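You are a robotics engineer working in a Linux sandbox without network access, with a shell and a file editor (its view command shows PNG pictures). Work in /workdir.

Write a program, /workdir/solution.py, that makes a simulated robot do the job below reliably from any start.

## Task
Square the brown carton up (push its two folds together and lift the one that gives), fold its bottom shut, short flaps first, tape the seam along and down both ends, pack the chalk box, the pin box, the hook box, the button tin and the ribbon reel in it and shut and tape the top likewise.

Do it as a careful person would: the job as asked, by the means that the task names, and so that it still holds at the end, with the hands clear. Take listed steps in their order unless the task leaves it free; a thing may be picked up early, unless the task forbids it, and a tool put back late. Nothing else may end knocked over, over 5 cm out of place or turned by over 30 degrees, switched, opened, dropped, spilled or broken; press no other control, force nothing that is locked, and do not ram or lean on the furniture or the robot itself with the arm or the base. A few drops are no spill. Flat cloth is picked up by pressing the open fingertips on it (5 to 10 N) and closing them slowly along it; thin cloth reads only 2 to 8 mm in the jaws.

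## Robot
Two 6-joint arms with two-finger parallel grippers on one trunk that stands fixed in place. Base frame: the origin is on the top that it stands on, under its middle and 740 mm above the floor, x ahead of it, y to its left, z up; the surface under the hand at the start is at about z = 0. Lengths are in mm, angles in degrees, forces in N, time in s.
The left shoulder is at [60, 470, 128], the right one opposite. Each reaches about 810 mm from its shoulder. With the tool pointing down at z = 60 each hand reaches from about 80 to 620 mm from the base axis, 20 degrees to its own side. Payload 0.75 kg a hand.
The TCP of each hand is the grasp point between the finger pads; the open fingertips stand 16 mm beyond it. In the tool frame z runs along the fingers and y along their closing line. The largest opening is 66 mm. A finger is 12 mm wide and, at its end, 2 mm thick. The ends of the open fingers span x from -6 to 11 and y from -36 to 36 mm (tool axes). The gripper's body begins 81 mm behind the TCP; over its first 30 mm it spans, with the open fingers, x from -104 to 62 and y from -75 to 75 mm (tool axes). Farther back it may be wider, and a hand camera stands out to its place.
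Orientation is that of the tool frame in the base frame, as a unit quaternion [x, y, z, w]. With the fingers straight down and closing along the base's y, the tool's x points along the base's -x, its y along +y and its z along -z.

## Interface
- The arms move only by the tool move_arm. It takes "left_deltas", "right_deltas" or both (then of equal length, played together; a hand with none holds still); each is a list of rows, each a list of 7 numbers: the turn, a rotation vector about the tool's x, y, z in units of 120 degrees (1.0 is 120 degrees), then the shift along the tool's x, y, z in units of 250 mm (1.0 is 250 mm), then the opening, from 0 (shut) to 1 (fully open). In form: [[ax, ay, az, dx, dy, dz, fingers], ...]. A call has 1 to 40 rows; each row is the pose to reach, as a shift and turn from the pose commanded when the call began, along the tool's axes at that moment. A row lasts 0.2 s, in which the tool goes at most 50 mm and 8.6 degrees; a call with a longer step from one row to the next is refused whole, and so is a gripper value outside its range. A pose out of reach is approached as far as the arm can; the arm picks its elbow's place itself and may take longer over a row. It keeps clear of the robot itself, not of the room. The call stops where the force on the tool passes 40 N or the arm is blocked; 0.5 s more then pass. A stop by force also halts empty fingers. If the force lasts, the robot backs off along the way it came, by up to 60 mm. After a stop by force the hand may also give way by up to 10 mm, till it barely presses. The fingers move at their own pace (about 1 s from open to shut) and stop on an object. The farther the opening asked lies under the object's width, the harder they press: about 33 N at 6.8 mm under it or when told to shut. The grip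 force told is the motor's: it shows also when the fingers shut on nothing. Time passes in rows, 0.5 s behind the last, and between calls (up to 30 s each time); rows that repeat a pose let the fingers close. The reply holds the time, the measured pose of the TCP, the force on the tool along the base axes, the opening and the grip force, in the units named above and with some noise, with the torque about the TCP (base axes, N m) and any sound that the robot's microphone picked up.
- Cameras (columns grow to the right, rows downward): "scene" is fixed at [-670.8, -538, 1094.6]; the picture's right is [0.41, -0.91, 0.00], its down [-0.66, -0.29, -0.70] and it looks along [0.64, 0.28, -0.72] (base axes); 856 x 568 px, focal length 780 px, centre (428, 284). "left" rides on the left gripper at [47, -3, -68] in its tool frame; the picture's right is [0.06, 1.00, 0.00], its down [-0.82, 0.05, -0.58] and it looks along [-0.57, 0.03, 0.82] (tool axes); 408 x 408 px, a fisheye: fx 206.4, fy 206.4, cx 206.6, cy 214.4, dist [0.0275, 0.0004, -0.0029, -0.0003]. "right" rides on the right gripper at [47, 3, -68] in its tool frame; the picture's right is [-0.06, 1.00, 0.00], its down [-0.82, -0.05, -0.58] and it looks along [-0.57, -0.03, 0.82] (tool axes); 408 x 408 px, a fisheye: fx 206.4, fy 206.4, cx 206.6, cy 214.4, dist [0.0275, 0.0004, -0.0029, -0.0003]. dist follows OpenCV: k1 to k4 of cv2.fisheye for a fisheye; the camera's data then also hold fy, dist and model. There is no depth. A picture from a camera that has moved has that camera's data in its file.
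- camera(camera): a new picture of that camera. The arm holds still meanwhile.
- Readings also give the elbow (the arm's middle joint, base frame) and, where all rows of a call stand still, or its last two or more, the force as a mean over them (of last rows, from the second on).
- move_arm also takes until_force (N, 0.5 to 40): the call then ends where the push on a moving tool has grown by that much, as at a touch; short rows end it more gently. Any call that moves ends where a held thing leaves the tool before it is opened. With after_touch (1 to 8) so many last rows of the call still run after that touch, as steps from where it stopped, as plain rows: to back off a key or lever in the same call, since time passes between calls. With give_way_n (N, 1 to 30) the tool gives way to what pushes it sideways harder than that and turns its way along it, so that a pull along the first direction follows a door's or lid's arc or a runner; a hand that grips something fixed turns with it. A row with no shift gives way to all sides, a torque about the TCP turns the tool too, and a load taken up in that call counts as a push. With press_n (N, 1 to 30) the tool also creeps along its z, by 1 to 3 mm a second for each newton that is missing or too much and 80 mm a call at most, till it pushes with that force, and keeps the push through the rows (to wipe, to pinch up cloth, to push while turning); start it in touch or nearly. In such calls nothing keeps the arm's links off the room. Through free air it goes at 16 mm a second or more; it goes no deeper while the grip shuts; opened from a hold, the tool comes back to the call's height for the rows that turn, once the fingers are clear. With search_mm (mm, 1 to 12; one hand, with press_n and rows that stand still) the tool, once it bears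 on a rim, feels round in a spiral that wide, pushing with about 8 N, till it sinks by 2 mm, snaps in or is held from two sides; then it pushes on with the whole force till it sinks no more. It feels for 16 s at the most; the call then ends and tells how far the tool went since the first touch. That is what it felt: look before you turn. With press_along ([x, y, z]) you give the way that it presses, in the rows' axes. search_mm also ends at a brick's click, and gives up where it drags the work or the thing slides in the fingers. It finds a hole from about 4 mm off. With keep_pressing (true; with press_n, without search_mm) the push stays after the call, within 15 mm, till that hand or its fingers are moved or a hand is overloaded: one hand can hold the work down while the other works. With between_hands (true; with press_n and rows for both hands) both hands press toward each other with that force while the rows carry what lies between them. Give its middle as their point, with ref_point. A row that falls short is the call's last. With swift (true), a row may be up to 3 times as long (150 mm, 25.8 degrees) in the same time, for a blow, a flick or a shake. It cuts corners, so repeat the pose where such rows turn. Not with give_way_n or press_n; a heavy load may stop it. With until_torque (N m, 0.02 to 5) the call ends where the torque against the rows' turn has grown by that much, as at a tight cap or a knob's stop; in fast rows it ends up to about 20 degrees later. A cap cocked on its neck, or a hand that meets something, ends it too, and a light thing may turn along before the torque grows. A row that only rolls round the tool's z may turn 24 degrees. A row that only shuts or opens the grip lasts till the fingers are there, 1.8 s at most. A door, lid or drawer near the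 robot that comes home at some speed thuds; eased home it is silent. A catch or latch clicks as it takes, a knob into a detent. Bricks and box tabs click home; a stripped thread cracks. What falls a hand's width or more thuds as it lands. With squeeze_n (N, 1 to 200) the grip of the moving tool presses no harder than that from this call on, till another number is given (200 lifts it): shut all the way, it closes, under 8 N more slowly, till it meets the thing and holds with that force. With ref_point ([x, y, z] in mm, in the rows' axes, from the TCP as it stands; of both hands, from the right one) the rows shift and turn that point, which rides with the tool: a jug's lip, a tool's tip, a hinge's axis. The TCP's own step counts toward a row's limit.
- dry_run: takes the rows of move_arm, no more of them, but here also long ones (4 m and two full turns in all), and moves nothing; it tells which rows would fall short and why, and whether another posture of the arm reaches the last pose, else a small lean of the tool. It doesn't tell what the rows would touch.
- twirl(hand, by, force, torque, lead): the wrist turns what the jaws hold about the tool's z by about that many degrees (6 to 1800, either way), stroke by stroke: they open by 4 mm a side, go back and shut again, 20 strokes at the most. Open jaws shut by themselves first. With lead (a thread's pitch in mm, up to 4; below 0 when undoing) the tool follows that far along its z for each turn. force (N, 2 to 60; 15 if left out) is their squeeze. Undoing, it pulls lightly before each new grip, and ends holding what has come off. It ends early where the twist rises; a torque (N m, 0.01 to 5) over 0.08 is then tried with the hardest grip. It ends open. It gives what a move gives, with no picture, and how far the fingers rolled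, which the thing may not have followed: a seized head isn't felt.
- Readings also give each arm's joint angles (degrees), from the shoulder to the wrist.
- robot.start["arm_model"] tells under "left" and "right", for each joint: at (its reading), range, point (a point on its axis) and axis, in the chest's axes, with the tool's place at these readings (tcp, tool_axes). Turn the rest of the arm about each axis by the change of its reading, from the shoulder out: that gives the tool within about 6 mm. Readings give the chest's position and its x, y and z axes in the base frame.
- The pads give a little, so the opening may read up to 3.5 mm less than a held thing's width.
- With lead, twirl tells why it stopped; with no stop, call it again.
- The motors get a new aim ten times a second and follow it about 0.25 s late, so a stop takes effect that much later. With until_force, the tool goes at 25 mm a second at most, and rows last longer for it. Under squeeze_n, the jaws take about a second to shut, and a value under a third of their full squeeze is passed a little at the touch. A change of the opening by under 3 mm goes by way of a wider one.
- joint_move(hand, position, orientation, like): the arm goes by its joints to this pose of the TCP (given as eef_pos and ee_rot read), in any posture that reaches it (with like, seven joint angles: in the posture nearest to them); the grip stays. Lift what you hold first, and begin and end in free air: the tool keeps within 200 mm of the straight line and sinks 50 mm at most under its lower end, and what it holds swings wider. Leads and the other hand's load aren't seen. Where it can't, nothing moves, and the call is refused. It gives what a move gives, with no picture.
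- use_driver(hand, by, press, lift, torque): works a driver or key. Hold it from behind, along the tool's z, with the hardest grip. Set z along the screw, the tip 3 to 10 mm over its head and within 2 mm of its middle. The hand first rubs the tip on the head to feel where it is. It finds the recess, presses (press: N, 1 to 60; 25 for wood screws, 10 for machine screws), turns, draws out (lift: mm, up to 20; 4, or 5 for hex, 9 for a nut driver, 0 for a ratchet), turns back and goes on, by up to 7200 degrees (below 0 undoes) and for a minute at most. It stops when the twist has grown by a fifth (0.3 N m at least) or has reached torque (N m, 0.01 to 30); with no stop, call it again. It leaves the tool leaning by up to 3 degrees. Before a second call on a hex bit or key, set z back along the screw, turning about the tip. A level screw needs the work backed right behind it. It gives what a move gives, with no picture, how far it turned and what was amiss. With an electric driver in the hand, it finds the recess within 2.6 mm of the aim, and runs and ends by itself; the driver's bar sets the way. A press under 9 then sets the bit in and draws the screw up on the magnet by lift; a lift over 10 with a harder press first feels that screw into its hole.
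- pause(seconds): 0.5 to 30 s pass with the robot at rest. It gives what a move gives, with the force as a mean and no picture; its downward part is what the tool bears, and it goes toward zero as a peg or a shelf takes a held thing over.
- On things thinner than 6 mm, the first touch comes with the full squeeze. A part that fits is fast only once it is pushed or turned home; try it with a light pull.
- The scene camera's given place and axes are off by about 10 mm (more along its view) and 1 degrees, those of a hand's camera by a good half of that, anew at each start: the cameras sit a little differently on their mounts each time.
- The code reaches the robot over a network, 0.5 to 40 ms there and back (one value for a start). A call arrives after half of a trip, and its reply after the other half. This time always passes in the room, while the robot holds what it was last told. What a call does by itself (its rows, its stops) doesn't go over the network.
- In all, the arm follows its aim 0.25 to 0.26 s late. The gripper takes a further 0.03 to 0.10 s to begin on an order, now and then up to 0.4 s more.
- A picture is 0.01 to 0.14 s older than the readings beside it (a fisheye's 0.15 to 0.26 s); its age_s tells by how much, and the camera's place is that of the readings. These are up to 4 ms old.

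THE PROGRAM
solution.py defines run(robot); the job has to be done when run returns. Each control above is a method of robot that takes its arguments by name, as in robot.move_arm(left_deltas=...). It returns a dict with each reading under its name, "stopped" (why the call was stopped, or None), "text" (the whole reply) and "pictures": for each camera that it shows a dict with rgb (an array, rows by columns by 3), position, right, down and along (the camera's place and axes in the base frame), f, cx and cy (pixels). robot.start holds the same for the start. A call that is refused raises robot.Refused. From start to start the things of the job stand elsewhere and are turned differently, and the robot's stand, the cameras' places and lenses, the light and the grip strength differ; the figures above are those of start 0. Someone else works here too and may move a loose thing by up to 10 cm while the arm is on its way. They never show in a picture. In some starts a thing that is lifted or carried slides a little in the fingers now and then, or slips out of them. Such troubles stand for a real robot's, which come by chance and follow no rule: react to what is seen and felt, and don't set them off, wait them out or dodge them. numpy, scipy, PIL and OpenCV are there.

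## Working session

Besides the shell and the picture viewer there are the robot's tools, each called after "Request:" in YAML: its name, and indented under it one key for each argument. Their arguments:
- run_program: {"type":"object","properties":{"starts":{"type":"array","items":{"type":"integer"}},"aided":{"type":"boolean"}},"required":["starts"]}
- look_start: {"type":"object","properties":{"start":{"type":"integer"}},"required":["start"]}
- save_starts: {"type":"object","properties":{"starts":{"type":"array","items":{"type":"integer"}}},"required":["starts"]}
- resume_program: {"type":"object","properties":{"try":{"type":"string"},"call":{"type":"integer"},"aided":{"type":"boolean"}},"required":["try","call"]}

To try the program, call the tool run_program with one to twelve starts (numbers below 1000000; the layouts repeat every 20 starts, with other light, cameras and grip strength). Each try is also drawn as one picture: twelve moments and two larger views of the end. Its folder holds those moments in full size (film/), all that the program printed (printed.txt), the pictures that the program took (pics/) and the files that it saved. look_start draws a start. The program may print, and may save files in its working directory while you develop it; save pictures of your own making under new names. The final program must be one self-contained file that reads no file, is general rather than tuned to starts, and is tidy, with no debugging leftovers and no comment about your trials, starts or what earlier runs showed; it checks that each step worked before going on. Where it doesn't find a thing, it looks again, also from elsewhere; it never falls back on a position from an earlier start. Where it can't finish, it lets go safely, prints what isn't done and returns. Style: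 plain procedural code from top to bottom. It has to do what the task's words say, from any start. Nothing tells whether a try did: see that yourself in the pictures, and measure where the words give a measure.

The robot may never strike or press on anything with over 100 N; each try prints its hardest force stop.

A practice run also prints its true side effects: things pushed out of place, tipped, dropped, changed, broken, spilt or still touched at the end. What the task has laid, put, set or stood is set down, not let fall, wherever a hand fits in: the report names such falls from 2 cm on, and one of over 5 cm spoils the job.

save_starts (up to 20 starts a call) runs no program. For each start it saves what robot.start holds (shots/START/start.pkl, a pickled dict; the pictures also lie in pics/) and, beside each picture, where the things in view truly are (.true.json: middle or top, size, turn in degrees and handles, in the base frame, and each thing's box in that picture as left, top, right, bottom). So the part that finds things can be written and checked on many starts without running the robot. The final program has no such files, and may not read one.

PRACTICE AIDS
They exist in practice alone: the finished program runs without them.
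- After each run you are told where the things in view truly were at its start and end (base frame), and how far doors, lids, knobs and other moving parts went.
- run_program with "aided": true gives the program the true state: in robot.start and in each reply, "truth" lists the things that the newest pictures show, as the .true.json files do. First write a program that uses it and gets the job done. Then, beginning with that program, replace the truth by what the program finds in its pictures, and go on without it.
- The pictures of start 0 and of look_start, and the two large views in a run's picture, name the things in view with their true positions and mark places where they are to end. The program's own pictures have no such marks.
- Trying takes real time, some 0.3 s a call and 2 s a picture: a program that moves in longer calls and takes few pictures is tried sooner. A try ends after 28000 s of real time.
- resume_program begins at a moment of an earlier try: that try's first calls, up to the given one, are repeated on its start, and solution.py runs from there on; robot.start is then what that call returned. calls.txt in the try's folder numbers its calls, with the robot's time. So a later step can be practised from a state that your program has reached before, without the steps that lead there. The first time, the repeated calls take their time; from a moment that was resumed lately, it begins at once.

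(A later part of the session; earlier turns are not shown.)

```bash
cd /workdir && cat src/p1.py
```

```text
"""Squares the brown carton up, tapes its bottom, packs the five trimmings and tapes its top.

Lengths are in mm, angles in degrees, forces in N. A Pose is a point and a rotation matrix in the base frame.
For the carton, a runs along the seam (away from the robot) and b across it (to the left).
"""
import re
from collections import namedtuple
from itertools import combinations
from types import SimpleNamespace

import cv2
import numpy as np
from scipy.spatial.transform import Rotation

X, Y, Z = np.eye(3)
LEFT, RIGHT = 'left', 'right'
Pose = namedtuple('Pose', 'p R')
rig = SimpleNamespace()  # the robot, its last reading, its errors, and what each hand was last told


class Trouble(Exception):
    """A step did not work."""


# ---------------------------------------------------------------- geometry

def sin(angle):
    return np.sin(np.radians(angle))


def cos(angle):
    return np.cos(np.radians(angle))


def tan(angle):
    return np.tan(np.radians(angle))


def unit(vector):
    return np.asarray(vector, float) / np.linalg.norm(vector)


def level(vector):
    return np.array([vector[0], vector[1], 0.])


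def heading(vector):
    return np.degrees(np.arctan2(vector[1], vector[0]))


def wrapped(angle, period=360):
    return (angle + period / 2) % period - period / 2


def turn_by(vector):
    return cv2.Rodrigues(np.radians(vector))[0]


def turn(axis, angle):
    return turn_by(unit(axis) * angle)


def turn_vector(R):
    return np.degrees(Rotation.from_matrix(R).as_rotvec())


def placed(x, y, yaw):
    return Pose(np.array([x, y, 0.]), turn(Z, yaw))


def yaw_of(pose):
    return heading(pose.R[:, 0])


def alike(pose, other):
    """A pose turned by half turns so that it lies as the other does."""
    return placed(*pose.p[:2], yaw_of(other) + wrapped(yaw_of(pose) - yaw_of(other), 180))


def local(pose, x=0., y=0., z=0.):
    return pose.p + pose.R @ [x, y, z]


def shifted(pose, shift):
    return Pose(pose.p + shift, pose.R)


def chained(first, *others):
    """Each pose taken in the frame of the one before."""
    for pose in others:
        first = Pose(local(first, *pose.p), first.R @ pose.R)
    return first


def inverse(pose):
    return Pose(-pose.R.T @ pose.p, pose.R.T)


def between(start, end, share):
    return Pose(start.p + (end.p - start.p) * share, start.R @ turn_by(turn_vector(start.R.T @ end.R) * share))


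def apart(one, other):
    """Distance and angle between two poses."""
    return np.linalg.norm(one.p - other.p), np.linalg.norm(turn_vector(one.R.T @ other.R))


def pointing(fingers, camera_side):
    """Tool orientation with the fingers along one direction and the camera towards another."""
    z = unit(fingers)
    x = unit(camera_side - z * (camera_side @ z))
    return np.column_stack([x, np.cross(z, x), z])


def slanted(toward, angle, camera_side):
    """Fingers down, but slanted by an angle towards a level direction."""
    return pointing(unit(toward) * sin(angle) - Z * cos(angle), camera_side)


def tips_at(point, R):
    return Pose(point - R[:, 2] * 16, R)


DOWN = pointing(-Z, -X)

# ---------------------------------------------------------------- the arms

SHOULDER = {LEFT: np.array([60., 470., 128.]), RIGHT: np.array([60., -470., 128.])}
MIRROR = {LEFT: -1, RIGHT: 1}
UPPER_ARM, FOREARM, HAND_LENGTH = np.array([60., 0., 300.]), 300., 199.7
JOINT_MIN = np.array([-175., -104., 2., -175., -105., -175.])
JOINT_MAX = np.array([175., 70., 178., 175., 126., 175.])
HAND_CORNERS = np.array([(-104, y, -81) for y in (-21, 21)] + [(62, y, -53) for y in (-15, 15)]
                        + [(x, y, z) for x in (-18, 18) for y in (-75, 75) for z in (-81, -111)], float)
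FULL_OPENING = 66.
PARKED = Pose(np.array([260., 220., 300.]), DOWN)  # for the left hand
PAST_SHOULDER = Pose(np.array([335., -470., 390.]), slanted(X, 12, -X))  # clear of the leaflet, and the held gun of the arm


def joints_for(hand, pose):
    """The six joint angles for a tool pose; those of a stretched arm if it is too far."""
    wrist = pose.p - pose.R[:, 2] * HAND_LENGTH - SHOULDER[hand]
    upper = np.linalg.norm(UPPER_ARM)
    span = min(np.linalg.norm(wrist), upper + FOREARM - 0.01)
    azimuth, polar = heading(wrist), np.degrees(np.arccos(unit(wrist)[2]))
    at_shoulder = np.degrees(np.arccos((upper ** 2 + span ** 2 - FOREARM ** 2) / (2 * upper * span)))
    at_wrist = np.degrees(np.arccos((FOREARM ** 2 + span ** 2 - upper ** 2) / (2 * FOREARM * span)))
    lift = polar - at_shoulder - np.degrees(np.arctan2(UPPER_ARM[0], UPPER_ARM[2]))
    M = (turn(Z, azimuth) @ turn(Y, polar + at_wrist)).T @ pose.R
    side = MIRROR[hand]
    return np.array([side * azimuth, lift, polar + at_wrist - lift, side * heading(M[:, 2]),
                     np.degrees(np.arccos(np.clip(M[2, 2], -1, 1))), side * heading([-M[2, 0], M[2, 1]])])


def pose_for(hand, q):
    side = MIRROR[hand]
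    upper = turn(Z, side * q[0]) @ turn(Y, q[1])
    fore = upper @ turn(Y, q[2])
    R = fore @ turn(Z, side * q[3]) @ turn(Y, q[4]) @ turn(Z, side * q[5])
    return Pose(SHOULDER[hand] + upper @ UPPER_ARM + fore[:, 2] * FOREARM + R[:, 2] * HAND_LENGTH, R)


def joint_room(hand, pose):
    """Degrees left to the nearest joint limit, to a stretched arm, or till the left upper arm leans back to the wall."""
    q = joints_for(hand, pose)
    return min((q - JOINT_MIN).min(), (JOINT_MAX - q).min(), q[2] - 25, q[1] + 18 if hand == LEFT else np.inf)


def base_room(hand, pose):
    """How much nearer to the arm's own base the hand may come."""
    return np.linalg.norm((pose.p + HAND_CORNERS @ pose.R.T - SHOULDER[hand])[:, :2], axis=1).min() - 112


def softness(hand, point):
    """Millimetres that the arm gives upwards for each newton."""
    return np.clip((np.linalg.norm(level(point - SHOULDER[hand])) - 90) / 330, 0.2, 1.2)


def bent(hand, pose, offsets):
    """Where the tool gets to from a pose if the joints turn on by these angles."""
    q = joints_for(hand, pose)
    old, new = pose_for(hand, q), pose_for(hand, q + offsets)
    return Pose(pose.p + new.p - old.p, new.R)


def pose_of(hand):
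    """Where the tool truly is: its reading, corrected for the joints' errors."""
    read = Pose(np.array(rig.reading[hand + '_eef_pos'], float), Rotation.from_quat(rig.reading[hand + '_ee_rot']).as_matrix())
    return bent(hand, read, rig.error[hand][:6])


def tips_of(hand):
    return local(pose_of(hand), z=16)


def force_on(hand):
    return np.array(rig.reading[hand + '_contact_force'], float)


def width_of(hand):
    return rig.reading[hand + '_width']


def camera_pose(shot):
    axes = np.column_stack([shot['right'], shot['down'], shot['along']])
    return Pose(np.array(shot['position'], float), Rotation.from_matrix(axes).as_matrix())


def connect(robot):
    rig.robot, rig.reading = robot, robot.start
    rig.error = {hand: np.zeros(12) for hand in SHOULDER}  # of the six joints, then of the camera's turn and place
    rig.aim = {hand: pose_of(hand) for hand in SHOULDER}
    rig.opening = {hand: FULL_OPENING for hand in SHOULDER}
    rig.mount, rig.heard = {}, []
    rig.taken = {}  # for a hand that carries something, the pose in which it took it
    rig.gun_home = None  # that pose for the tape gun when it was first taken
    for hand, tool in rig.aim.items():
        camera = camera_pose(robot.start['pictures'][hand])
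        rig.mount[hand] = Pose(tool.R.T @ (camera.p - tool.p), tool.R.T @ camera.R)


def listen(reply):
    """Tape rips as it is laid, and snaps where a strip ends."""
    rig.heard += re.findall(r'\b(?:rip|snap)\b', ' '.join(re.findall(r'^heard(.*)', reply['text'], re.MULTILINE)))


def rows_for(hand, path):
    (p0, R0), *told = [bent(hand, pose, -rig.error[hand][:6]) for pose in [rig.aim[hand]] + path]
    opening = min(1., rig.opening[hand] / FULL_OPENING)
    return [[*map(float, turn_vector(R0.T @ R) / 120), *map(float, R0.T @ (p - p0) / 250), float(opening)] for p, R in told]


def play(paths, hold=0, may_stop=False, **options):
    """Sends one pose a row to each hand. Tells whether it ran to its end; an unforeseen stop is Trouble.

    After a stop both arms aim at where they stand. A row that is just out of reach ends a call, and the next one goes on."""
    count = max(len(path) for path in paths.values()) + hold
    paths = {hand: (path + path[-1:] * count)[:count] for hand, path in paths.items()}
    while all(paths.values()):
        lead_in = in_steps({hand: [rig.aim[hand], path[0]] for hand, path in paths.items()}, 45, 8)
        paths = {hand: lead_in[hand] + path[1:] for hand, path in paths.items()}
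        rig.reading = rig.robot.move_arm(**{hand + '_deltas': rows_for(hand, path[:40]) for hand, path in paths.items()}, **options)
        stopped, text = rig.reading['stopped'], rig.reading['text']
        listen(rig.reading)
        short = re.search(r'(\w+) hand out of reach.*?row (\d+).*?short by ([\d.]+)', text)
        played = int(short[2]) if short else 40
        for hand, path in paths.items():
            rig.aim[hand], paths[hand] = path[:played][-1], path[played:]
        if stopped:
            rig.aim = {hand: pose_of(hand) for hand in SHOULDER}
            slipped = re.search(r'(\w+) hand\): the held thing left', stopped)
            if slipped and rig.taken.pop(slipped[1], None) and not may_stop:
                raise Trouble(f'a thing has slipped from the {slipped[1]} hand')
        elif short:
            hand, gap = short[1], float(short[3])
            rig.aim[hand] = between(rig.aim[hand], pose_of(hand), gap / max(gap, apart(rig.aim[hand], pose_of(hand))[0], 1))
            stopped = 'a place is out of reach' if gap > 6 else None
        if stopped and (may_stop or 'until_force' in options):
            return False
        if stopped:
            raise Trouble(stopped)
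    return True


def in_steps(ways, mm, deg):
    """Divides the hands' ways, each a list of poses, into common steps of at most mm and deg."""
    paths = {hand: [] for hand in ways}
    for leg in range(min(len(way) for way in ways.values()) - 1):
        lengths = np.array([apart(way[leg], way[leg + 1]) for way in ways.values()])
        count = max(1, int(np.ceil((lengths / [mm, deg]).max())))
        for hand, way in ways.items():
            paths[hand] += [between(way[leg], way[leg + 1], (row + 1) / count) for row in range(count)]
    return paths


def move(left=None, right=None, mm=30., deg=7., **options):
    """Straight lines through a pose or a list of poses for each hand."""
    ways = {hand: [rig.aim[hand]] + (goal if isinstance(goal, list) else [goal])
            for hand, goal in ((LEFT, left), (RIGHT, right)) if goal is not None}
    return play(in_steps(ways, mm, deg), **options)


def joint_path(hand, start, goal):
    first, last = joints_for(hand, start), joints_for(hand, goal)
    if last[2] < 13:
        raise Trouble('a place is out of reach')
    fine = [start] + [pose_for(hand, q) for q in np.linspace(first, last, 21)[1:]]
    count = int(np.ceil(20 * (np.array([apart(*pair) for pair in zip(fine, fine[1:])]) / [40, 7.5]).max())) + 1
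    return [pose_for(hand, q) for q in np.linspace(first, last, count + 1)[1:]]


def swing(left=None, right=None, **options):
    """Goes by the joints, so that the wrist never meets its limit. The right hand passes its shoulder high up."""
    paths = {}
    if left is not None:
        paths[LEFT] = joint_path(LEFT, rig.aim[LEFT], left)
    if right is not None:
        stops = [rig.aim[RIGHT], right]
        if (stops[0].p[1] - PAST_SHOULDER.p[1]) * (right.p[1] - PAST_SHOULDER.p[1]) < -2500:
            stops.insert(1, PAST_SHOULDER)
        paths[RIGHT] = [pose for leg in zip(stops, stops[1:]) for pose in joint_path(RIGHT, *leg)]
    return play(paths, **options)


def nudge(hand, shift, **options):
    return move(**{hand: shifted(rig.aim[hand], shift)}, **options)


def settle(*hands):
    """Takes up what the soft joints lag behind their aim."""
    goals = {hand: rig.aim[hand] for hand in hands}
    rig.aim.update({hand: pose_of(hand) for hand in hands})
    move(**goals, hold=1)


def follow(left, right, deg=7.):
    """Both hands go step by step, aiming beyond each pose by as much as a load holds the soft arm back.

    Each waits for the other if that lags. Tells whether they have come through without being caught."""
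    lead = np.zeros((2, 3))
    for poses in zip(*in_steps({LEFT: [rig.aim[LEFT]] + left, RIGHT: [rig.aim[RIGHT]] + right}, 12, deg).values()):
        for _ in range(3):
            move(*map(shifted, poses, lead), mm=10)
            if max(np.linalg.norm(force_on(hand)) for hand in (LEFT, RIGHT)) > 20:
                return False
            lag = np.array([pose.p - pose_of(hand).p for hand, pose in zip((LEFT, RIGHT), poses)])
            lead += 0.6 * lag
            lead /= np.maximum(1, np.linalg.norm(lead, axis=1, keepdims=True) / 22)
            if np.ptp(np.linalg.norm(lag, axis=1)) < 5:
                break
    return True


def touch(hand, height):
    """Feels down for what should stop the tool at a height, and once more if it stops early. Returns how much higher it is."""
    goal = Pose(level(rig.aim[hand].p), rig.aim[hand].R)
    for _ in range(2):
        move(**{hand: goal}, mm=min(5, 5 * softness(hand, goal.p + Z * height)), until_force=4)
        rig.aim[hand] = Pose(rig.aim[hand].p, goal.R)
        if pose_of(hand).p[2] < height + 8:
            break
    return pose_of(hand).p[2] - height


def press_down(hand, force):
    """Lowers a hand that is at most a little above something till it bears on it, without shoving it aside."""
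    start = tips_of(hand)
    for _ in range(9):
        missing, drift = force - force_on(hand)[2], level(tips_of(hand) - start)
        if missing < 1 and np.linalg.norm(drift) < 2.5:
            return
        nudge(hand, -drift - Z * np.clip(missing * 0.6, 3, 7) * (missing > 0), mm=7)


def set_jaws(hand, opening, **options):
    rig.opening[hand] = opening
    play({hand: [rig.aim[hand]]}, hold=5, **options)


def wait(seconds):
    rig.reading = rig.robot.pause(seconds=seconds)


def take_hold(hand, name, width, force):
    """Shuts the jaws on a thing that is to be carried."""
    set_jaws(hand, 0, squeeze_n=force)
    if not -6 < width_of(hand) - width < 8:
        raise Trouble(f'the hand has not got the {name}')
    rig.taken[hand] = Pose(pose_of(hand).p, rig.aim[hand].R)


def put_back(hand):
    grasp = rig.taken[hand]
    swing(**{hand: shifted(grasp, Z * 190)})
    move(**{hand: shifted(grasp, Z * 70)}, hold=1)
    settle(hand)
    move(**{hand: grasp}, mm=8, hold=1, may_stop=True, squeeze_n=18)
    rig.taken.pop(hand, None)
    settle(hand)
    set_jaws(hand, min(FULL_OPENING, width_of(hand) + 32))
    nudge(hand, Z * 120)


def withdraw(hands=(LEFT, RIGHT)):
    """Frees the hands and lifts them, away from the camera pole. What they carry goes back where it lay."""
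    rig.taken = {hand: grasp for hand, grasp in rig.taken.items() if width_of(hand) > 12}
    for hand in hands:
        rig.aim[hand] = pose_of(hand)
        if hand not in rig.taken:
            rig.opening[hand] = min(FULL_OPENING, width_of(hand) + 14)
    play({hand: [rig.aim[hand]] for hand in hands}, hold=3, may_stop=True)
    for hand in hands:
        nudge(hand, Z * np.clip(250 - rig.aim[hand].p[2], 110 if hand in rig.taken else 20, 200), mm=20, may_stop=True)
        if hand == LEFT:
            swing(left=PARKED, may_stop=True)
        else:
            nudge(RIGHT, -Y * np.clip(200 + rig.aim[RIGHT].p[1], 0, 100), mm=20, may_stop=True)
        if hand in rig.taken:
            put_back(hand)


def tried(step, *arguments, hands=(LEFT, RIGHT)):
    """Returns a step's result, or else True. After Trouble it withdraws the hands and returns None."""
    try:
        return step(*arguments) or True
    except Trouble as trouble:
        print(f'Setback: {trouble}.')
        withdraw(hands)
        return None


def retried(step, *arguments, hands=(LEFT, RIGHT)):
    """Gives a step that begins with a look three tries."""
    return tried(step, *arguments, hands=hands) or tried(step, *arguments, hands=hands) or step(*arguments)
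```

```bash
cd /workdir && sed -n 1,470p src/p3.py
```

```text
# ---------------------------------------------------------------- sliding things about

WORK = placed(200, -20, 15)  # where both hands reach the carton and the tape gun passes the camera pole
STATIONS = [(x, y) for x in range(130, 251, 15) for y in range(180, 331, 15)]  # for the board, left of the carton


def drag(ways, force):
    """Presses the fingertips of one or both hands on a thing and slides it along their ways. It takes two hands to turn it."""
    swing(**{hand: shifted(way[0], Z * 70) for hand, way in ways.items()})
    move(**{hand: shifted(way[0], Z * 20) for hand, way in ways.items()})
    settle(*ways)
    for hand, way in ways.items():
        if abs(touch(hand, way[0].p[2])) > 14:
            raise Trouble('the fingertips have come down on something else')
    give = {hand: Z * (rig.aim[hand].p[2] - way[0].p[2]) for hand, way in ways.items()}
    push = dict.fromkeys(ways, 0.)
    paths = {hand: ways[hand][:1] * 3 + path + path[-1:] * 2 for hand, path in in_steps(ways, 30, 6).items()}
    for step in range(1, min(map(len, paths.values()))):
        for hand, path in paths.items():
            push[hand] += np.clip(force - force_on(hand)[2], -10, 10) * 0.8
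            give[hand] += 0.7 * level(path[step - 1].p - pose_of(hand).p) * (step > 2)
        if not move(**{hand: shifted(path[step], give[hand] - Z * push[hand] * softness(hand, path[step].p))
                       for hand, path in paths.items()}, mm=11, deg=3, may_stop=True):
            break
    move(**{hand: [Pose(pose_of(hand).p + Z * rise, rig.aim[hand].R) for rise in (5, 70)] for hand in ways})


def fingers_on(hand, pose, spot, side):
    """Fingertips on a spot of a thing with the camera towards one of its sides; they slant where that helps the arm."""
    point, side = local(pose, *spot), pose.R @ side
    inward = level(SHOULDER[hand] - point)
    slant = np.interp(np.linalg.norm(inward), [170, 300, 500, 600], [22, 0, 0, -18]) * (side @ unit(inward))
    return tips_at(point, slanted(side, slant, side))


def slide(hand, spot, side, way, opening, force):
    """Drags a thing by one spot through a list of its poses."""
    rig.opening[hand] = opening
    drag({hand: [fingers_on(hand, pose, spot, side) for pose in way]}, force)


def towards_shoulder(hand, pose, spot):
    return pose.R.T @ unit(level(SHOULDER[hand] - local(pose, *spot)))


def gap_to(name, item, points):
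    """Level distance of points from an item's outline."""
    size = ITEMS[name]
    offset = ((points - item.p) @ item.R)[..., :2]
    if size.round:
        return np.linalg.norm(offset, axis=-1) - size.width / 2
    beyond = np.abs(offset) - [size.length / 2, size.width / 2]
    return np.linalg.norm(np.maximum(beyond, 0), axis=-1) + np.minimum(beyond.max(axis=-1), 0)


def flap_room(pose, box):
    """How far the hand's body is from the open carton."""
    return (np.abs((pose.p + HAND_CORNERS @ pose.R.T - box.p) @ box.R) - [HALF_LENGTH, 140, 168]).max(axis=1).min()


def free_spot(board, items, way, box):
    """A place on the board with room for two fingertips, from which a pull does not turn it; and the camera's side."""
    travel = board.R.T @ (way[-1].p - board.p)

    def worth(spot):
        tips = spot + np.outer([-32, 32], X)
        room = [(BOARD[:2] - np.abs(tips[:, :2])).min() + 10, 24]
        room += [gap_to(name, item, board.p + tips @ board.R.T).min() for name, item in items.items()]
        return min(room) - 0.001 * abs(np.cross(spot, travel)[2]) - 0.01 * np.linalg.norm(spot[:2])

    def arm_room(spot, side):
        poses = [fingers_on(LEFT, pose, spot, side) for pose in way]
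        room = [min(2 * joint_room(LEFT, shifted(pose, Z * 70)) - 6, base_room(LEFT, pose)) for pose in poses]
        return min(0, *room, *[0.5 * flap_room(pose, box) - 5 for pose in poses if box]) + 0.5 * board.R[:, 1] @ (Y - X) * side[1]

    spots = sorted((np.array([x, y, BOARD[2]]) for x in range(-100, 101, 10) for y in range(-70, 71, 5)), key=worth)
    return max(((spot, side) for spot in spots[-150:] for side in (Y, -Y)), key=lambda choice: worth(choice[0]) + arm_room(*choice))


def slide_between_items(board, items, way, box):
    """Has a last look at the items from just above, before the fingers go down on the board."""
    rig.opening[LEFT] = 62
    swing(left=shifted(fingers_on(LEFT, board, *free_spot(board, items, way, box)), Z * 80), hold=2)
    items = {**items, **moved(look(LEFT), items)}
    slide(LEFT, *free_spot(board, items, way, box), way, 62, 16)


def carried(items, board, place):
    """Where the items come to lie when the board is moved."""
    R = place.R @ board.R.T
    return {name: Pose(place.p + R @ (item.p - board.p), R @ item.R) if item.p[2] > 0 else item for name, item in items.items()}


def outline(pose, first, last, half_width):
    corners = [local(pose, x, y * half_width) for x, y in ((first, -1), (last, -1), (last, 1), (first, 1), (first, -1))]
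    return np.vstack([np.linspace(*side, 12) for side in zip(corners, corners[1:])])


def board_room(board, items, taken):
    """The board's least clearance from the points taken, the pole, the left arm's base and the back of the table."""
    beyond = np.abs((np.vstack([taken, [[48, 0, 0], [34, 34, 0], [0, 48, 0]]]) - board.p) @ board.R)[:, :2] - BOARD[:2]
    edge = outline(board, -BOARD[0], BOARD[0], BOARD[1])
    room = [beyond.max(axis=1).min(), (np.interp(edge[:, 1], [190, 260], [375, 320]) - edge[:, 0]).min()]
    return min(room + [gap_to(name, item, SHOULDER[LEFT]) - 95 for name, item in items.items()])


def slide_board(board, items, worth, enough, stations, box=None):
    """Slides the board to where it is worth most, till it is worth enough; returns it and the items as they then lie."""
    for attempt in range(5):
        places = [placed(x, y, yaw_of(board)) for x, y in stations]
        if worth(board, items) > enough:
            return board, items
        goal = max(places, key=lambda place: worth(place, carried(items, board, place)) - 0.02 * apart(place, board)[0])
        if worth(board, items) > worth(goal, carried(items, board, goal)) - 4 - 3 * attempt:
            return board, items
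        way = [board, goal]
        if apart(board, goal)[0] > 150:
            low = min(way, key=lambda pose: pose.p[1])
            way.insert(1, placed(min(low.p[0], 215), max(low.p[1], 110), yaw_of(board)))
        slid = tried(slide_between_items, board, items, way, box)
        board, items = slid and tried(see_goods, goal, items) or see_goods(board, items)
    raise Trouble('the board does not slide to its place')


def clear_board(board, items):
    """Makes room for squaring the carton up."""
    taken = np.vstack([outline(SQUARING, -140, 260, 122), outline(WORK, -HALF_LENGTH, HALF_LENGTH, HALF_WIDTH + 30)])
    under_hand = outline(SQUARING, -285, -235, 42)

    def worth(place, goods):
        return min(25, board_room(place, goods, taken), *[gap_to(name, item, under_hand).min() for name, item in goods.items()])

    return slide_board(board, items, worth, 8, STATIONS)[0]


def return_board(home, board):
    slide_board(*see_goods(board, []), lambda place, items: -apart(place, home)[0], -15, [home.p[:2]])


# ---------------------------------------------------------------- squaring up

SQUARING = placed(183, -45, -121)  # the wall that lies on the table, with the flat carton between pole and leaflet


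def turning_grip(way):
    """The right hand's way on the flat carton: as far from the left fold as the arm's base, the pole and the leaflet allow."""
    def poses(x, y):
        return [tips_at(local(pose, x, y, 13), SQUARING.R @ slanted(X, 3, X)) for pose in way]

    def worth(spot):
        room = [min(base_room(RIGHT, pose) - 15, pose.p[0] - 70, 215 - pose.p[0]) for pose in poses(*spot)]
        return spot[0] + 10 * min(0, *room)

    return poses(*max(((x, y) for x in range(60, 221, 20) for y in range(-80, 81, 20) if x > 130 or abs(y) > 50), key=worth))


def bring_sleeve(sleeve):
    """Slides the flat carton, whose x runs from its left fold to its right one, to where it is squared up."""
    for attempt in range(5):
        distance, angle = apart(sleeve, SQUARING)
        if distance < 9 + 2 * attempt and angle < 4 + attempt:
            return sleeve
        if sleeve.p[1] < -230:
            way = [sleeve, placed(70 + 0.4 * sleeve.p[0], -205, yaw_of(sleeve))]
            spot = [-35, 0, 12]
            tried(slide, RIGHT, spot, towards_shoulder(RIGHT, sleeve, spot), way, FULL_OPENING, 10)
        else:
            way = [sleeve, SQUARING]
            if sleeve.p[1] < -140:
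                way.insert(1, placed(148, -130, (yaw_of(sleeve) + 3 * yaw_of(SQUARING)) / 4))
            rig.opening.update(left=0, right=0)
            tried(drag, {LEFT: [tips_at(local(pose, -90, 5, 9), SQUARING.R @ slanted(X, 33, -X)) for pose in way],
                         RIGHT: turning_grip(way)}, 10)
            nudge(LEFT, Z * 80 + Y * 130)
        sleeve, _ = see_sleeve(way[-1], [2])
    raise Trouble('the flat carton does not slide to its place')


def squeeze_folds(u, start, force):
    """The right hand pushes the carton against the left one, keeping its height and line, till it bears with a force."""
    backstop = pose_of(LEFT).p
    for _ in range(24):
        off = start.p - pose_of(RIGHT).p
        push = force_on(RIGHT) @ u
        if push > force or off @ u > 65:
            return push > force
        given, backstop = level(backstop - pose_of(LEFT).p), pose_of(LEFT).p
        move(left=shifted(rig.aim[LEFT], given * 2 + u * 1.5 * (push > 5)),
             right=shifted(rig.aim[RIGHT], -u * (3 if push > 5 else 6) + (off - u * (off @ u)) * 0.8), mm=5)
    return False


def lift_fold(force):
    """Lifts the right fold round the left one, keeping up the squeeze, till it gives; else lays it down again."""
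    span, way_back = np.linalg.norm(tips_of(RIGHT) - tips_of(LEFT)), []
    for _ in range(16):
        line = tips_of(RIGHT) - tips_of(LEFT)
        if np.linalg.norm(line) < span - 7:
            return True
        along = unit(line)
        way_back.insert(0, Pose(pose_of(RIGHT).p - along * 6, rig.aim[RIGHT].R))
        nudge(RIGHT, unit(Z - along * along[2]) * 12 - along * np.clip(force - force_on(RIGHT) @ along, -4, 4) * 0.7, mm=7)
    move(right=way_back, mm=15)
    return False


def open_sleeve(sleeve, angle, height):
    """Pushes the two folds together and lifts the right one till the walls stand about square. Returns their right hinge.

    A flat carton gives most readily where the right fingertip meets it at the height of the crease."""
    u, v = sleeve.R[:, 0], sleeve.R[:, 1]
    flat = angle < 8
    left = tips_at(local(sleeve, -126, -12), slanted(u, 42, -v))
    right = tips_at(local(sleeve, 132 + 151 * cos(angle), -12, 0 if flat else 151 * sin(angle) - 3), slanted(-u, 4, u))
    rig.opening.update(left=0, right=0)
    swing(left=shifted(left, Z * 100), right=shifted(right, Z * 100))
    move(left=shifted(left, Z * 25), right=shifted(right, Z * 25))
    settle(LEFT, RIGHT)
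    touch(LEFT, left.p[2])
    left = Pose(left.p + Z * (pose_of(LEFT).p[2] - 4 - left.p[2]), left.R)
    if flat:
        touch(RIGHT, right.p[2])
        right = Pose(right.p + Z * (pose_of(RIGHT).p[2] + height - right.p[2]), right.R)
    move(left=left, right=right, hold=1)
    settle(RIGHT)
    squeezed = squeeze_folds(u, right, 23 if flat else 5)
    fold = Pose(pose_of(RIGHT).p - level(pose_of(LEFT).p), right.R)
    if not squeezed or flat and not lift_fold(26):
        move(**{hand: [Pose(pose_of(hand).p + u * away + Z * rise, rig.aim[hand].R) for rise in (3, 100)]
                for hand, away in ((LEFT, -6), (RIGHT, 6))}, mm=20)
        raise Trouble('the fold does not give')
    backstop, reached = level(pose_of(LEFT).p), np.degrees(np.arcsin(min(1, tips_of(RIGHT)[2] / 150)))
    left = Pose(backstop + Z * left.p[2] + u * 6, left.R)
    for now in [step for step in (20, 30, 45, 60, 75) if step > reached + 5] + [84]:
        arc = 150 * (u * (cos(now) - cos(angle)) + Z * (sin(now) - sin(angle)))
        move(left=left, right=shifted(fold, backstop + arc - u * 6), mm=8, hold=1)
    return level(pose_of(LEFT).p) + u * 238


def overbend(hinge, u):
    """Leans the walls over as far as they go, so that they spring back to square. Returns the pose of the wall below."""
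    R = slanted(u, 26, u)

    def at(angle, sink):
        return tips_at(hinge + 153 * (u * cos(angle) + Z * sin(angle)) + u * 6 - Z * (6 + sink), R)

    move(right=[at(90, 0), at(97, 8)], deg=4, mm=8, hold=1)
    out = shifted(rig.aim[LEFT], Z * 40 - u * 30)
    move(left=[out, shifted(out, Z * 130 - u * 80)], mm=20)
    move(right=[at(105, 10), at(115, 10)], mm=8)
    for _ in range(3):
        if tips_of(RIGHT)[2] > 119:
            move(right=[at(angle, 10) for angle in (125, 135, 150) if at(angle, 10).p[2] < rig.aim[RIGHT].p[2]], mm=5, until_force=15)
    hinge = level(pose_of(RIGHT).p + R[:, 2] * 16) + u * 102
    wait(25)
    move(right=[at(angle, min(8, (angle - 110) / 2)) for angle in (130, 120, 110, 100, 88, 76)], mm=10)
    nudge(RIGHT, Z * 80 + u * 20)
    return placed(*(hinge - u * 112)[:2], heading(u))


def square_up():
    """Returns the pose of the wall that the opened carton lies on, and the angle of the walls."""
    sleeve, angle = see_sleeve(placed(150, -270, -100), [2], sure=False)
    for height in (7.5, 5, 9, 7, 3):
        if angle < 8:
            sleeve = bring_sleeve(sleeve)
        opened = tried(lambda: overbend(open_sleeve(sleeve, angle, height), sleeve.R[:, 0]))
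        sleeve, angle = see_sleeve(opened or sleeve, [90, 55, 25, 2] if opened else [2, 25, 55, 90])
        if abs(angle - 92) < 16:
            return sleeve, angle
    raise Trouble('the carton does not stay square')


def push_past_pole(sleeve, angle):
    """Pushes the opened carton along till the right hand can get at its bottom flaps."""
    for _ in range(3):
        u = sleeve.R[:, 0]
        travel = (sleeve.p[1] + 170) / -u[1]
        if travel - 150 * cos(angle) < 10:
            return sleeve, angle
        start = tips_at(local(sleeve, -134, 0, 30), slanted(u, 45, -u))
        rig.opening[LEFT] = FULL_OPENING
        swing(left=shifted(start, Z * 60 - u * 20))
        move(left=start)
        settle(LEFT)
        nudge(LEFT, u * (travel + 18), mm=12, hold=1)
        nudge(LEFT, Z * 110 + Y * 230 + X * 60)
        sleeve, angle = see_sleeve(shifted(sleeve, u * travel), [80])
    raise Trouble('the carton does not slide past the camera pole')


def stand_on_top(sleeve, angle):
    """Takes the lying carton by its upper bottom flap and stands it at the work place, bottom up."""
    centre = local(sleeve, 151 * cos(angle), 0, 151 * sin(angle) - 73)
    hold = np.array([np.clip(48 - 90 * cos(angle), 20, 40), -100., 77.])
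    grip = pointing([-sin(35) * cos(12), cos(35) * cos(12), -sin(12)], X)
    grasp = Pose(centre + sleeve.R @ hold, sleeve.R @ grip)
    before = shifted(grasp, grasp.R[:, 2] * -74)
    rig.opening[RIGHT] = FULL_OPENING
    swing(right=Pose(before.p + Z * 35 - Y * 45, pointing(grasp.R[:, 2] - Z * 0.3, grasp.R[:, 0])))
    move(right=[shifted(before, -Y * 25), before])
    settle(RIGHT)
    move(right=grasp, hold=1)
    set_jaws(RIGHT, 0, squeeze_n=200)
    if width_of(RIGHT) < 1:
        raise Trouble('the hand has not got the flap')
    swivel = wrapped(yaw_of(WORK) + 180 - yaw_of(sleeve))
    path = []
    for tipped, share, turned in ((20, 0, 0), (45, 0, 0), (70, 0.3, 0), (90, 0.75, 0.2), (90, 1, 0.6), (90, 1, 1)):
        R = turn(Z, swivel * turned) @ sleeve.R @ turn(X, -tipped)
        point = level(centre) * (1 - share) + WORK.p * share + Z * (120 * sin(tipped) + 79 * cos(tipped) + 20)
        path.append(Pose(point + R @ hold, R @ turn(X, min(12, tipped / 5)) @ grip))
    move(right=path, mm=20, deg=6)
    settle(RIGHT)
    nudge(RIGHT, -Z * 20, mm=6, hold=1)
    set_jaws(RIGHT, 40)
    nudge(RIGHT, Z * 70)


def stand_up(sleeve, angle):
    for _ in range(3):
        tried(lambda: stand_on_top(*push_past_pole(sleeve, angle)))
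        if tried(see_carton, WORK, BOTTOM_UP, UP):
            return
        sleeve, angle = see_sleeve(sleeve, [90, 70])
    raise Trouble('the carton does not stand')


# ---------------------------------------------------------------- flaps

def on_both_sides(at, steps):
    """Poses for both hands; side is 1 for the left hand and -1 for the right one."""
    return {hand: [at(side, *np.atleast_1d(step)) for step in steps] for hand, side in ((LEFT, 1), (RIGHT, -1))}


def swing_both(at, step):
    swing(**{hand: way[0] for hand, way in on_both_sides(at, [step]).items()})


def spread_long_flaps(box, middle, last):
    """Bends them outwards, which makes room for the hands. Each open hand straddles a flap."""
    def at(side, angle, rise=0):
        out = box.R[:, 1] * side
        tip = (local(box, 0, 73 * side, middle + LONG_CREASE + rise)
               + 45 * (Z * cos(angle) + out * sin(angle)) + 3 * (Z * sin(angle) - out * cos(angle)))
        return tips_at(tip + 33 * (out * cos(10) - Z * sin(10)), slanted(-out, 10, box.R[:, 0]))

    rig.opening.update(left=FULL_OPENING, right=FULL_OPENING)
    swing_both(at, (-25, 70))
    move(**on_both_sides(at, [(-25, 50)]))
    settle(LEFT, RIGHT)
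    move(**on_both_sides(at, [(-25, 5)]), mm=15)
    settle(LEFT, RIGHT)
    move(**on_both_sides(at, np.linspace(-10, last, 8)), mm=7, hold=1)
    wait(2)
    move(**on_both_sides(at, [last - 25, last - 50, (last - 65, 20), (last - 65, 80)]), mm=15)


# fingertips on their way round a short flap: inwards from the crease, height over it, slant of the hand. At first the
# finger's back overhangs the flap's edge like a wedge, which presses the carton on the table.
SHORT_FLAP_ARC = [(-45, 54, -20), (-22, 50, -20), (0, 43, -20), (20, 39, -11), (38, 30, 1), (48, 14, 10), (50, 0, 16),
                  (45, -14, 16), (34, -30, 10), (22, -40, 4)]


def fold_short_flaps(box, middle):
    """Both at once, and far down into the carton, so that they spring back level.

    The fingers drift outwards against the skew that their lean gives the walls, and farther if a flap catches on a wall."""
    def at(side, inwards, height, slant):
        out, own = box.R[:, 0] * side, box.R[:, 1] * side
        return tips_at(local(box, (110 - inwards) * side, (0.12 * inwards + aside) * side, middle + SHORT_CREASE + height),
                       pointing(-Z - out * tan(slant) - own * tan(19), own))

    aside = -5
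    rig.opening.update(left=0, right=0)
    swing_both(at, (-40, 115, -20))
    move(**on_both_sides(at, SHORT_FLAP_ARC[:1]))
    settle(LEFT, RIGHT)
    for first in (1, 4, 4):
        if follow(**on_both_sides(at, SHORT_FLAP_ARC[first:])):
            break
        move(**on_both_sides(at, SHORT_FLAP_ARC[5:6]), mm=12)
        aside += 7
    wait(14)
    move(**on_both_sides(at, [(34, -25, 10), (44, 0, 14), (44, 40, 14), (30, 115, 0)]), mm=12)


def bring_to_work(box, middle, flaps):
    """Both hands pinch the spread long flaps and slide the carton to the work place. The left hand keeps its hold."""
    def at(side, place, angles, back=0):
        out, angle = place.R[:, 1] * side, -angles[0 if side > 0 else 1]
        R = slanted(-out, 20, place.R[:, 0])
        return Pose(local(place, 0, 77 * side, middle + LONG_CREASE) + (Z * cos(angle) + out * sin(angle)) * 54 - R[:, 2] * back, R)

    def both(*where):
        return {LEFT: [at(1, *where)], RIGHT: [at(-1, *where)]}

    rig.opening.update(left=56, right=56)
    swing(at(1, box, flaps, 75), at(-1, box, flaps, 75))
    move(**both(box, flaps, 48))
    settle(LEFT, RIGHT)
    move(**both(box, flaps), mm=15)
    move(**both(box, (-20, -20)), mm=8, hold=1)
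    settle(LEFT, RIGHT)
    rig.opening.update(left=0, right=0)
    play({hand: [rig.aim[hand]] for hand in SHOULDER}, hold=5, squeeze_n=200)
    follow(**{hand: way * 3 for hand, way in both(WORK, (-20, -20)).items()}, deg=3)
    let_go_of_flap(RIGHT)
    nudge(LEFT, -Z * 6)
    return WORK


def let_go_of_flap(hand):
    set_jaws(hand, 40)
    nudge(hand, rig.aim[hand].R[:, 2] * -70)


# a fingertip on its way round a long flap: distance from the seam, height over the crease, slant of the hand
LONG_FLAP_ARC = [(168, -5, 15), (148, 2, 18), (135, 22, 22), (112, 42, 27), (88, 54, 30), (64, 54, 33), (44, 42, 35),
                 (35, 24, 35), (33, 10, 35), (33, -2, 35)]


def fold_long_flaps(box, middle):
    """One after the other. The right hand stays astride the edge, a finger on its flap and one backing the wall."""
    def at(side, across, height, slant):
        a, out = box.R[:, 0], box.R[:, 1] * side
        tip = local(box, 0, across * side, middle + LONG_CREASE + height)
        if side > 0:
            return tips_at(tip, slanted(-out, slant, out))
        R = turn(Z, -15) @ slanted(-out, slant + 10, -a)
        return tips_at(tip - R[:, 1] * 34, R)

    for hand, side in ((RIGHT, -1), (LEFT, 1)):
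        if width_of(hand) < 12:
            let_go_of_flap(hand)
        rig.opening[hand] = FULL_OPENING
        swing(**{hand: at(side, 175, 110, 15)})
        move(**{hand: at(side, *LONG_FLAP_ARC[0])})
        settle(hand)
        move(**{hand: [at(side, *step) for step in LONG_FLAP_ARC]}, mm=8, deg=3, hold=1)
        press_down(hand, 14 if hand == RIGHT else 6)
    wait(5)
    move(left=[at(1, *step) for step in LONG_FLAP_ARC[-2:-6:-1] + [(88, 80, 34)]], mm=15)


def hold_long_flaps(box, middle):
    """The left hand takes over both flaps, one finger on each, at the near end."""
    a, b = box.R[:, 0], box.R[:, 1]
    back, across = b * sin(25) - a * cos(25), a * sin(25) + b * cos(25)

    def at(angle, rise=0):
        tip = (local(box, -61, 75, middle + LONG_CREASE + rise) - across * 26
               + 52 * (Z * cos(angle) - b * sin(angle)) + 8 * (b * cos(angle) + Z * sin(angle)))
        return tips_at(tip, slanted(-back, 30, back))

    rig.opening[LEFT] = 50
    swing(left=at(10, 45))
    move(left=at(25, 20))
    settle(LEFT)
    move(left=[at(45), at(70), at(90), at(90, -20)], mm=8, hold=1)
    away = shifted(rig.aim[RIGHT], Z * 50 - b * 50)
    move(right=[away, shifted(away, Z * 60 - b * 80)])


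def shut_flaps(middle, flaps):
    """Folds those that are still open, the short ones first. Returns the carton, with the left hand holding it shut."""
    box, flaps = see_carton(WORK, middle, flaps)
    if min(flaps[2:]) < 82 and max(flaps[:2]) > -15:
        spread_long_flaps(box, middle, 85)
        box, flaps = see_carton(box, middle, (-33, -33, *flaps[2:]))
```

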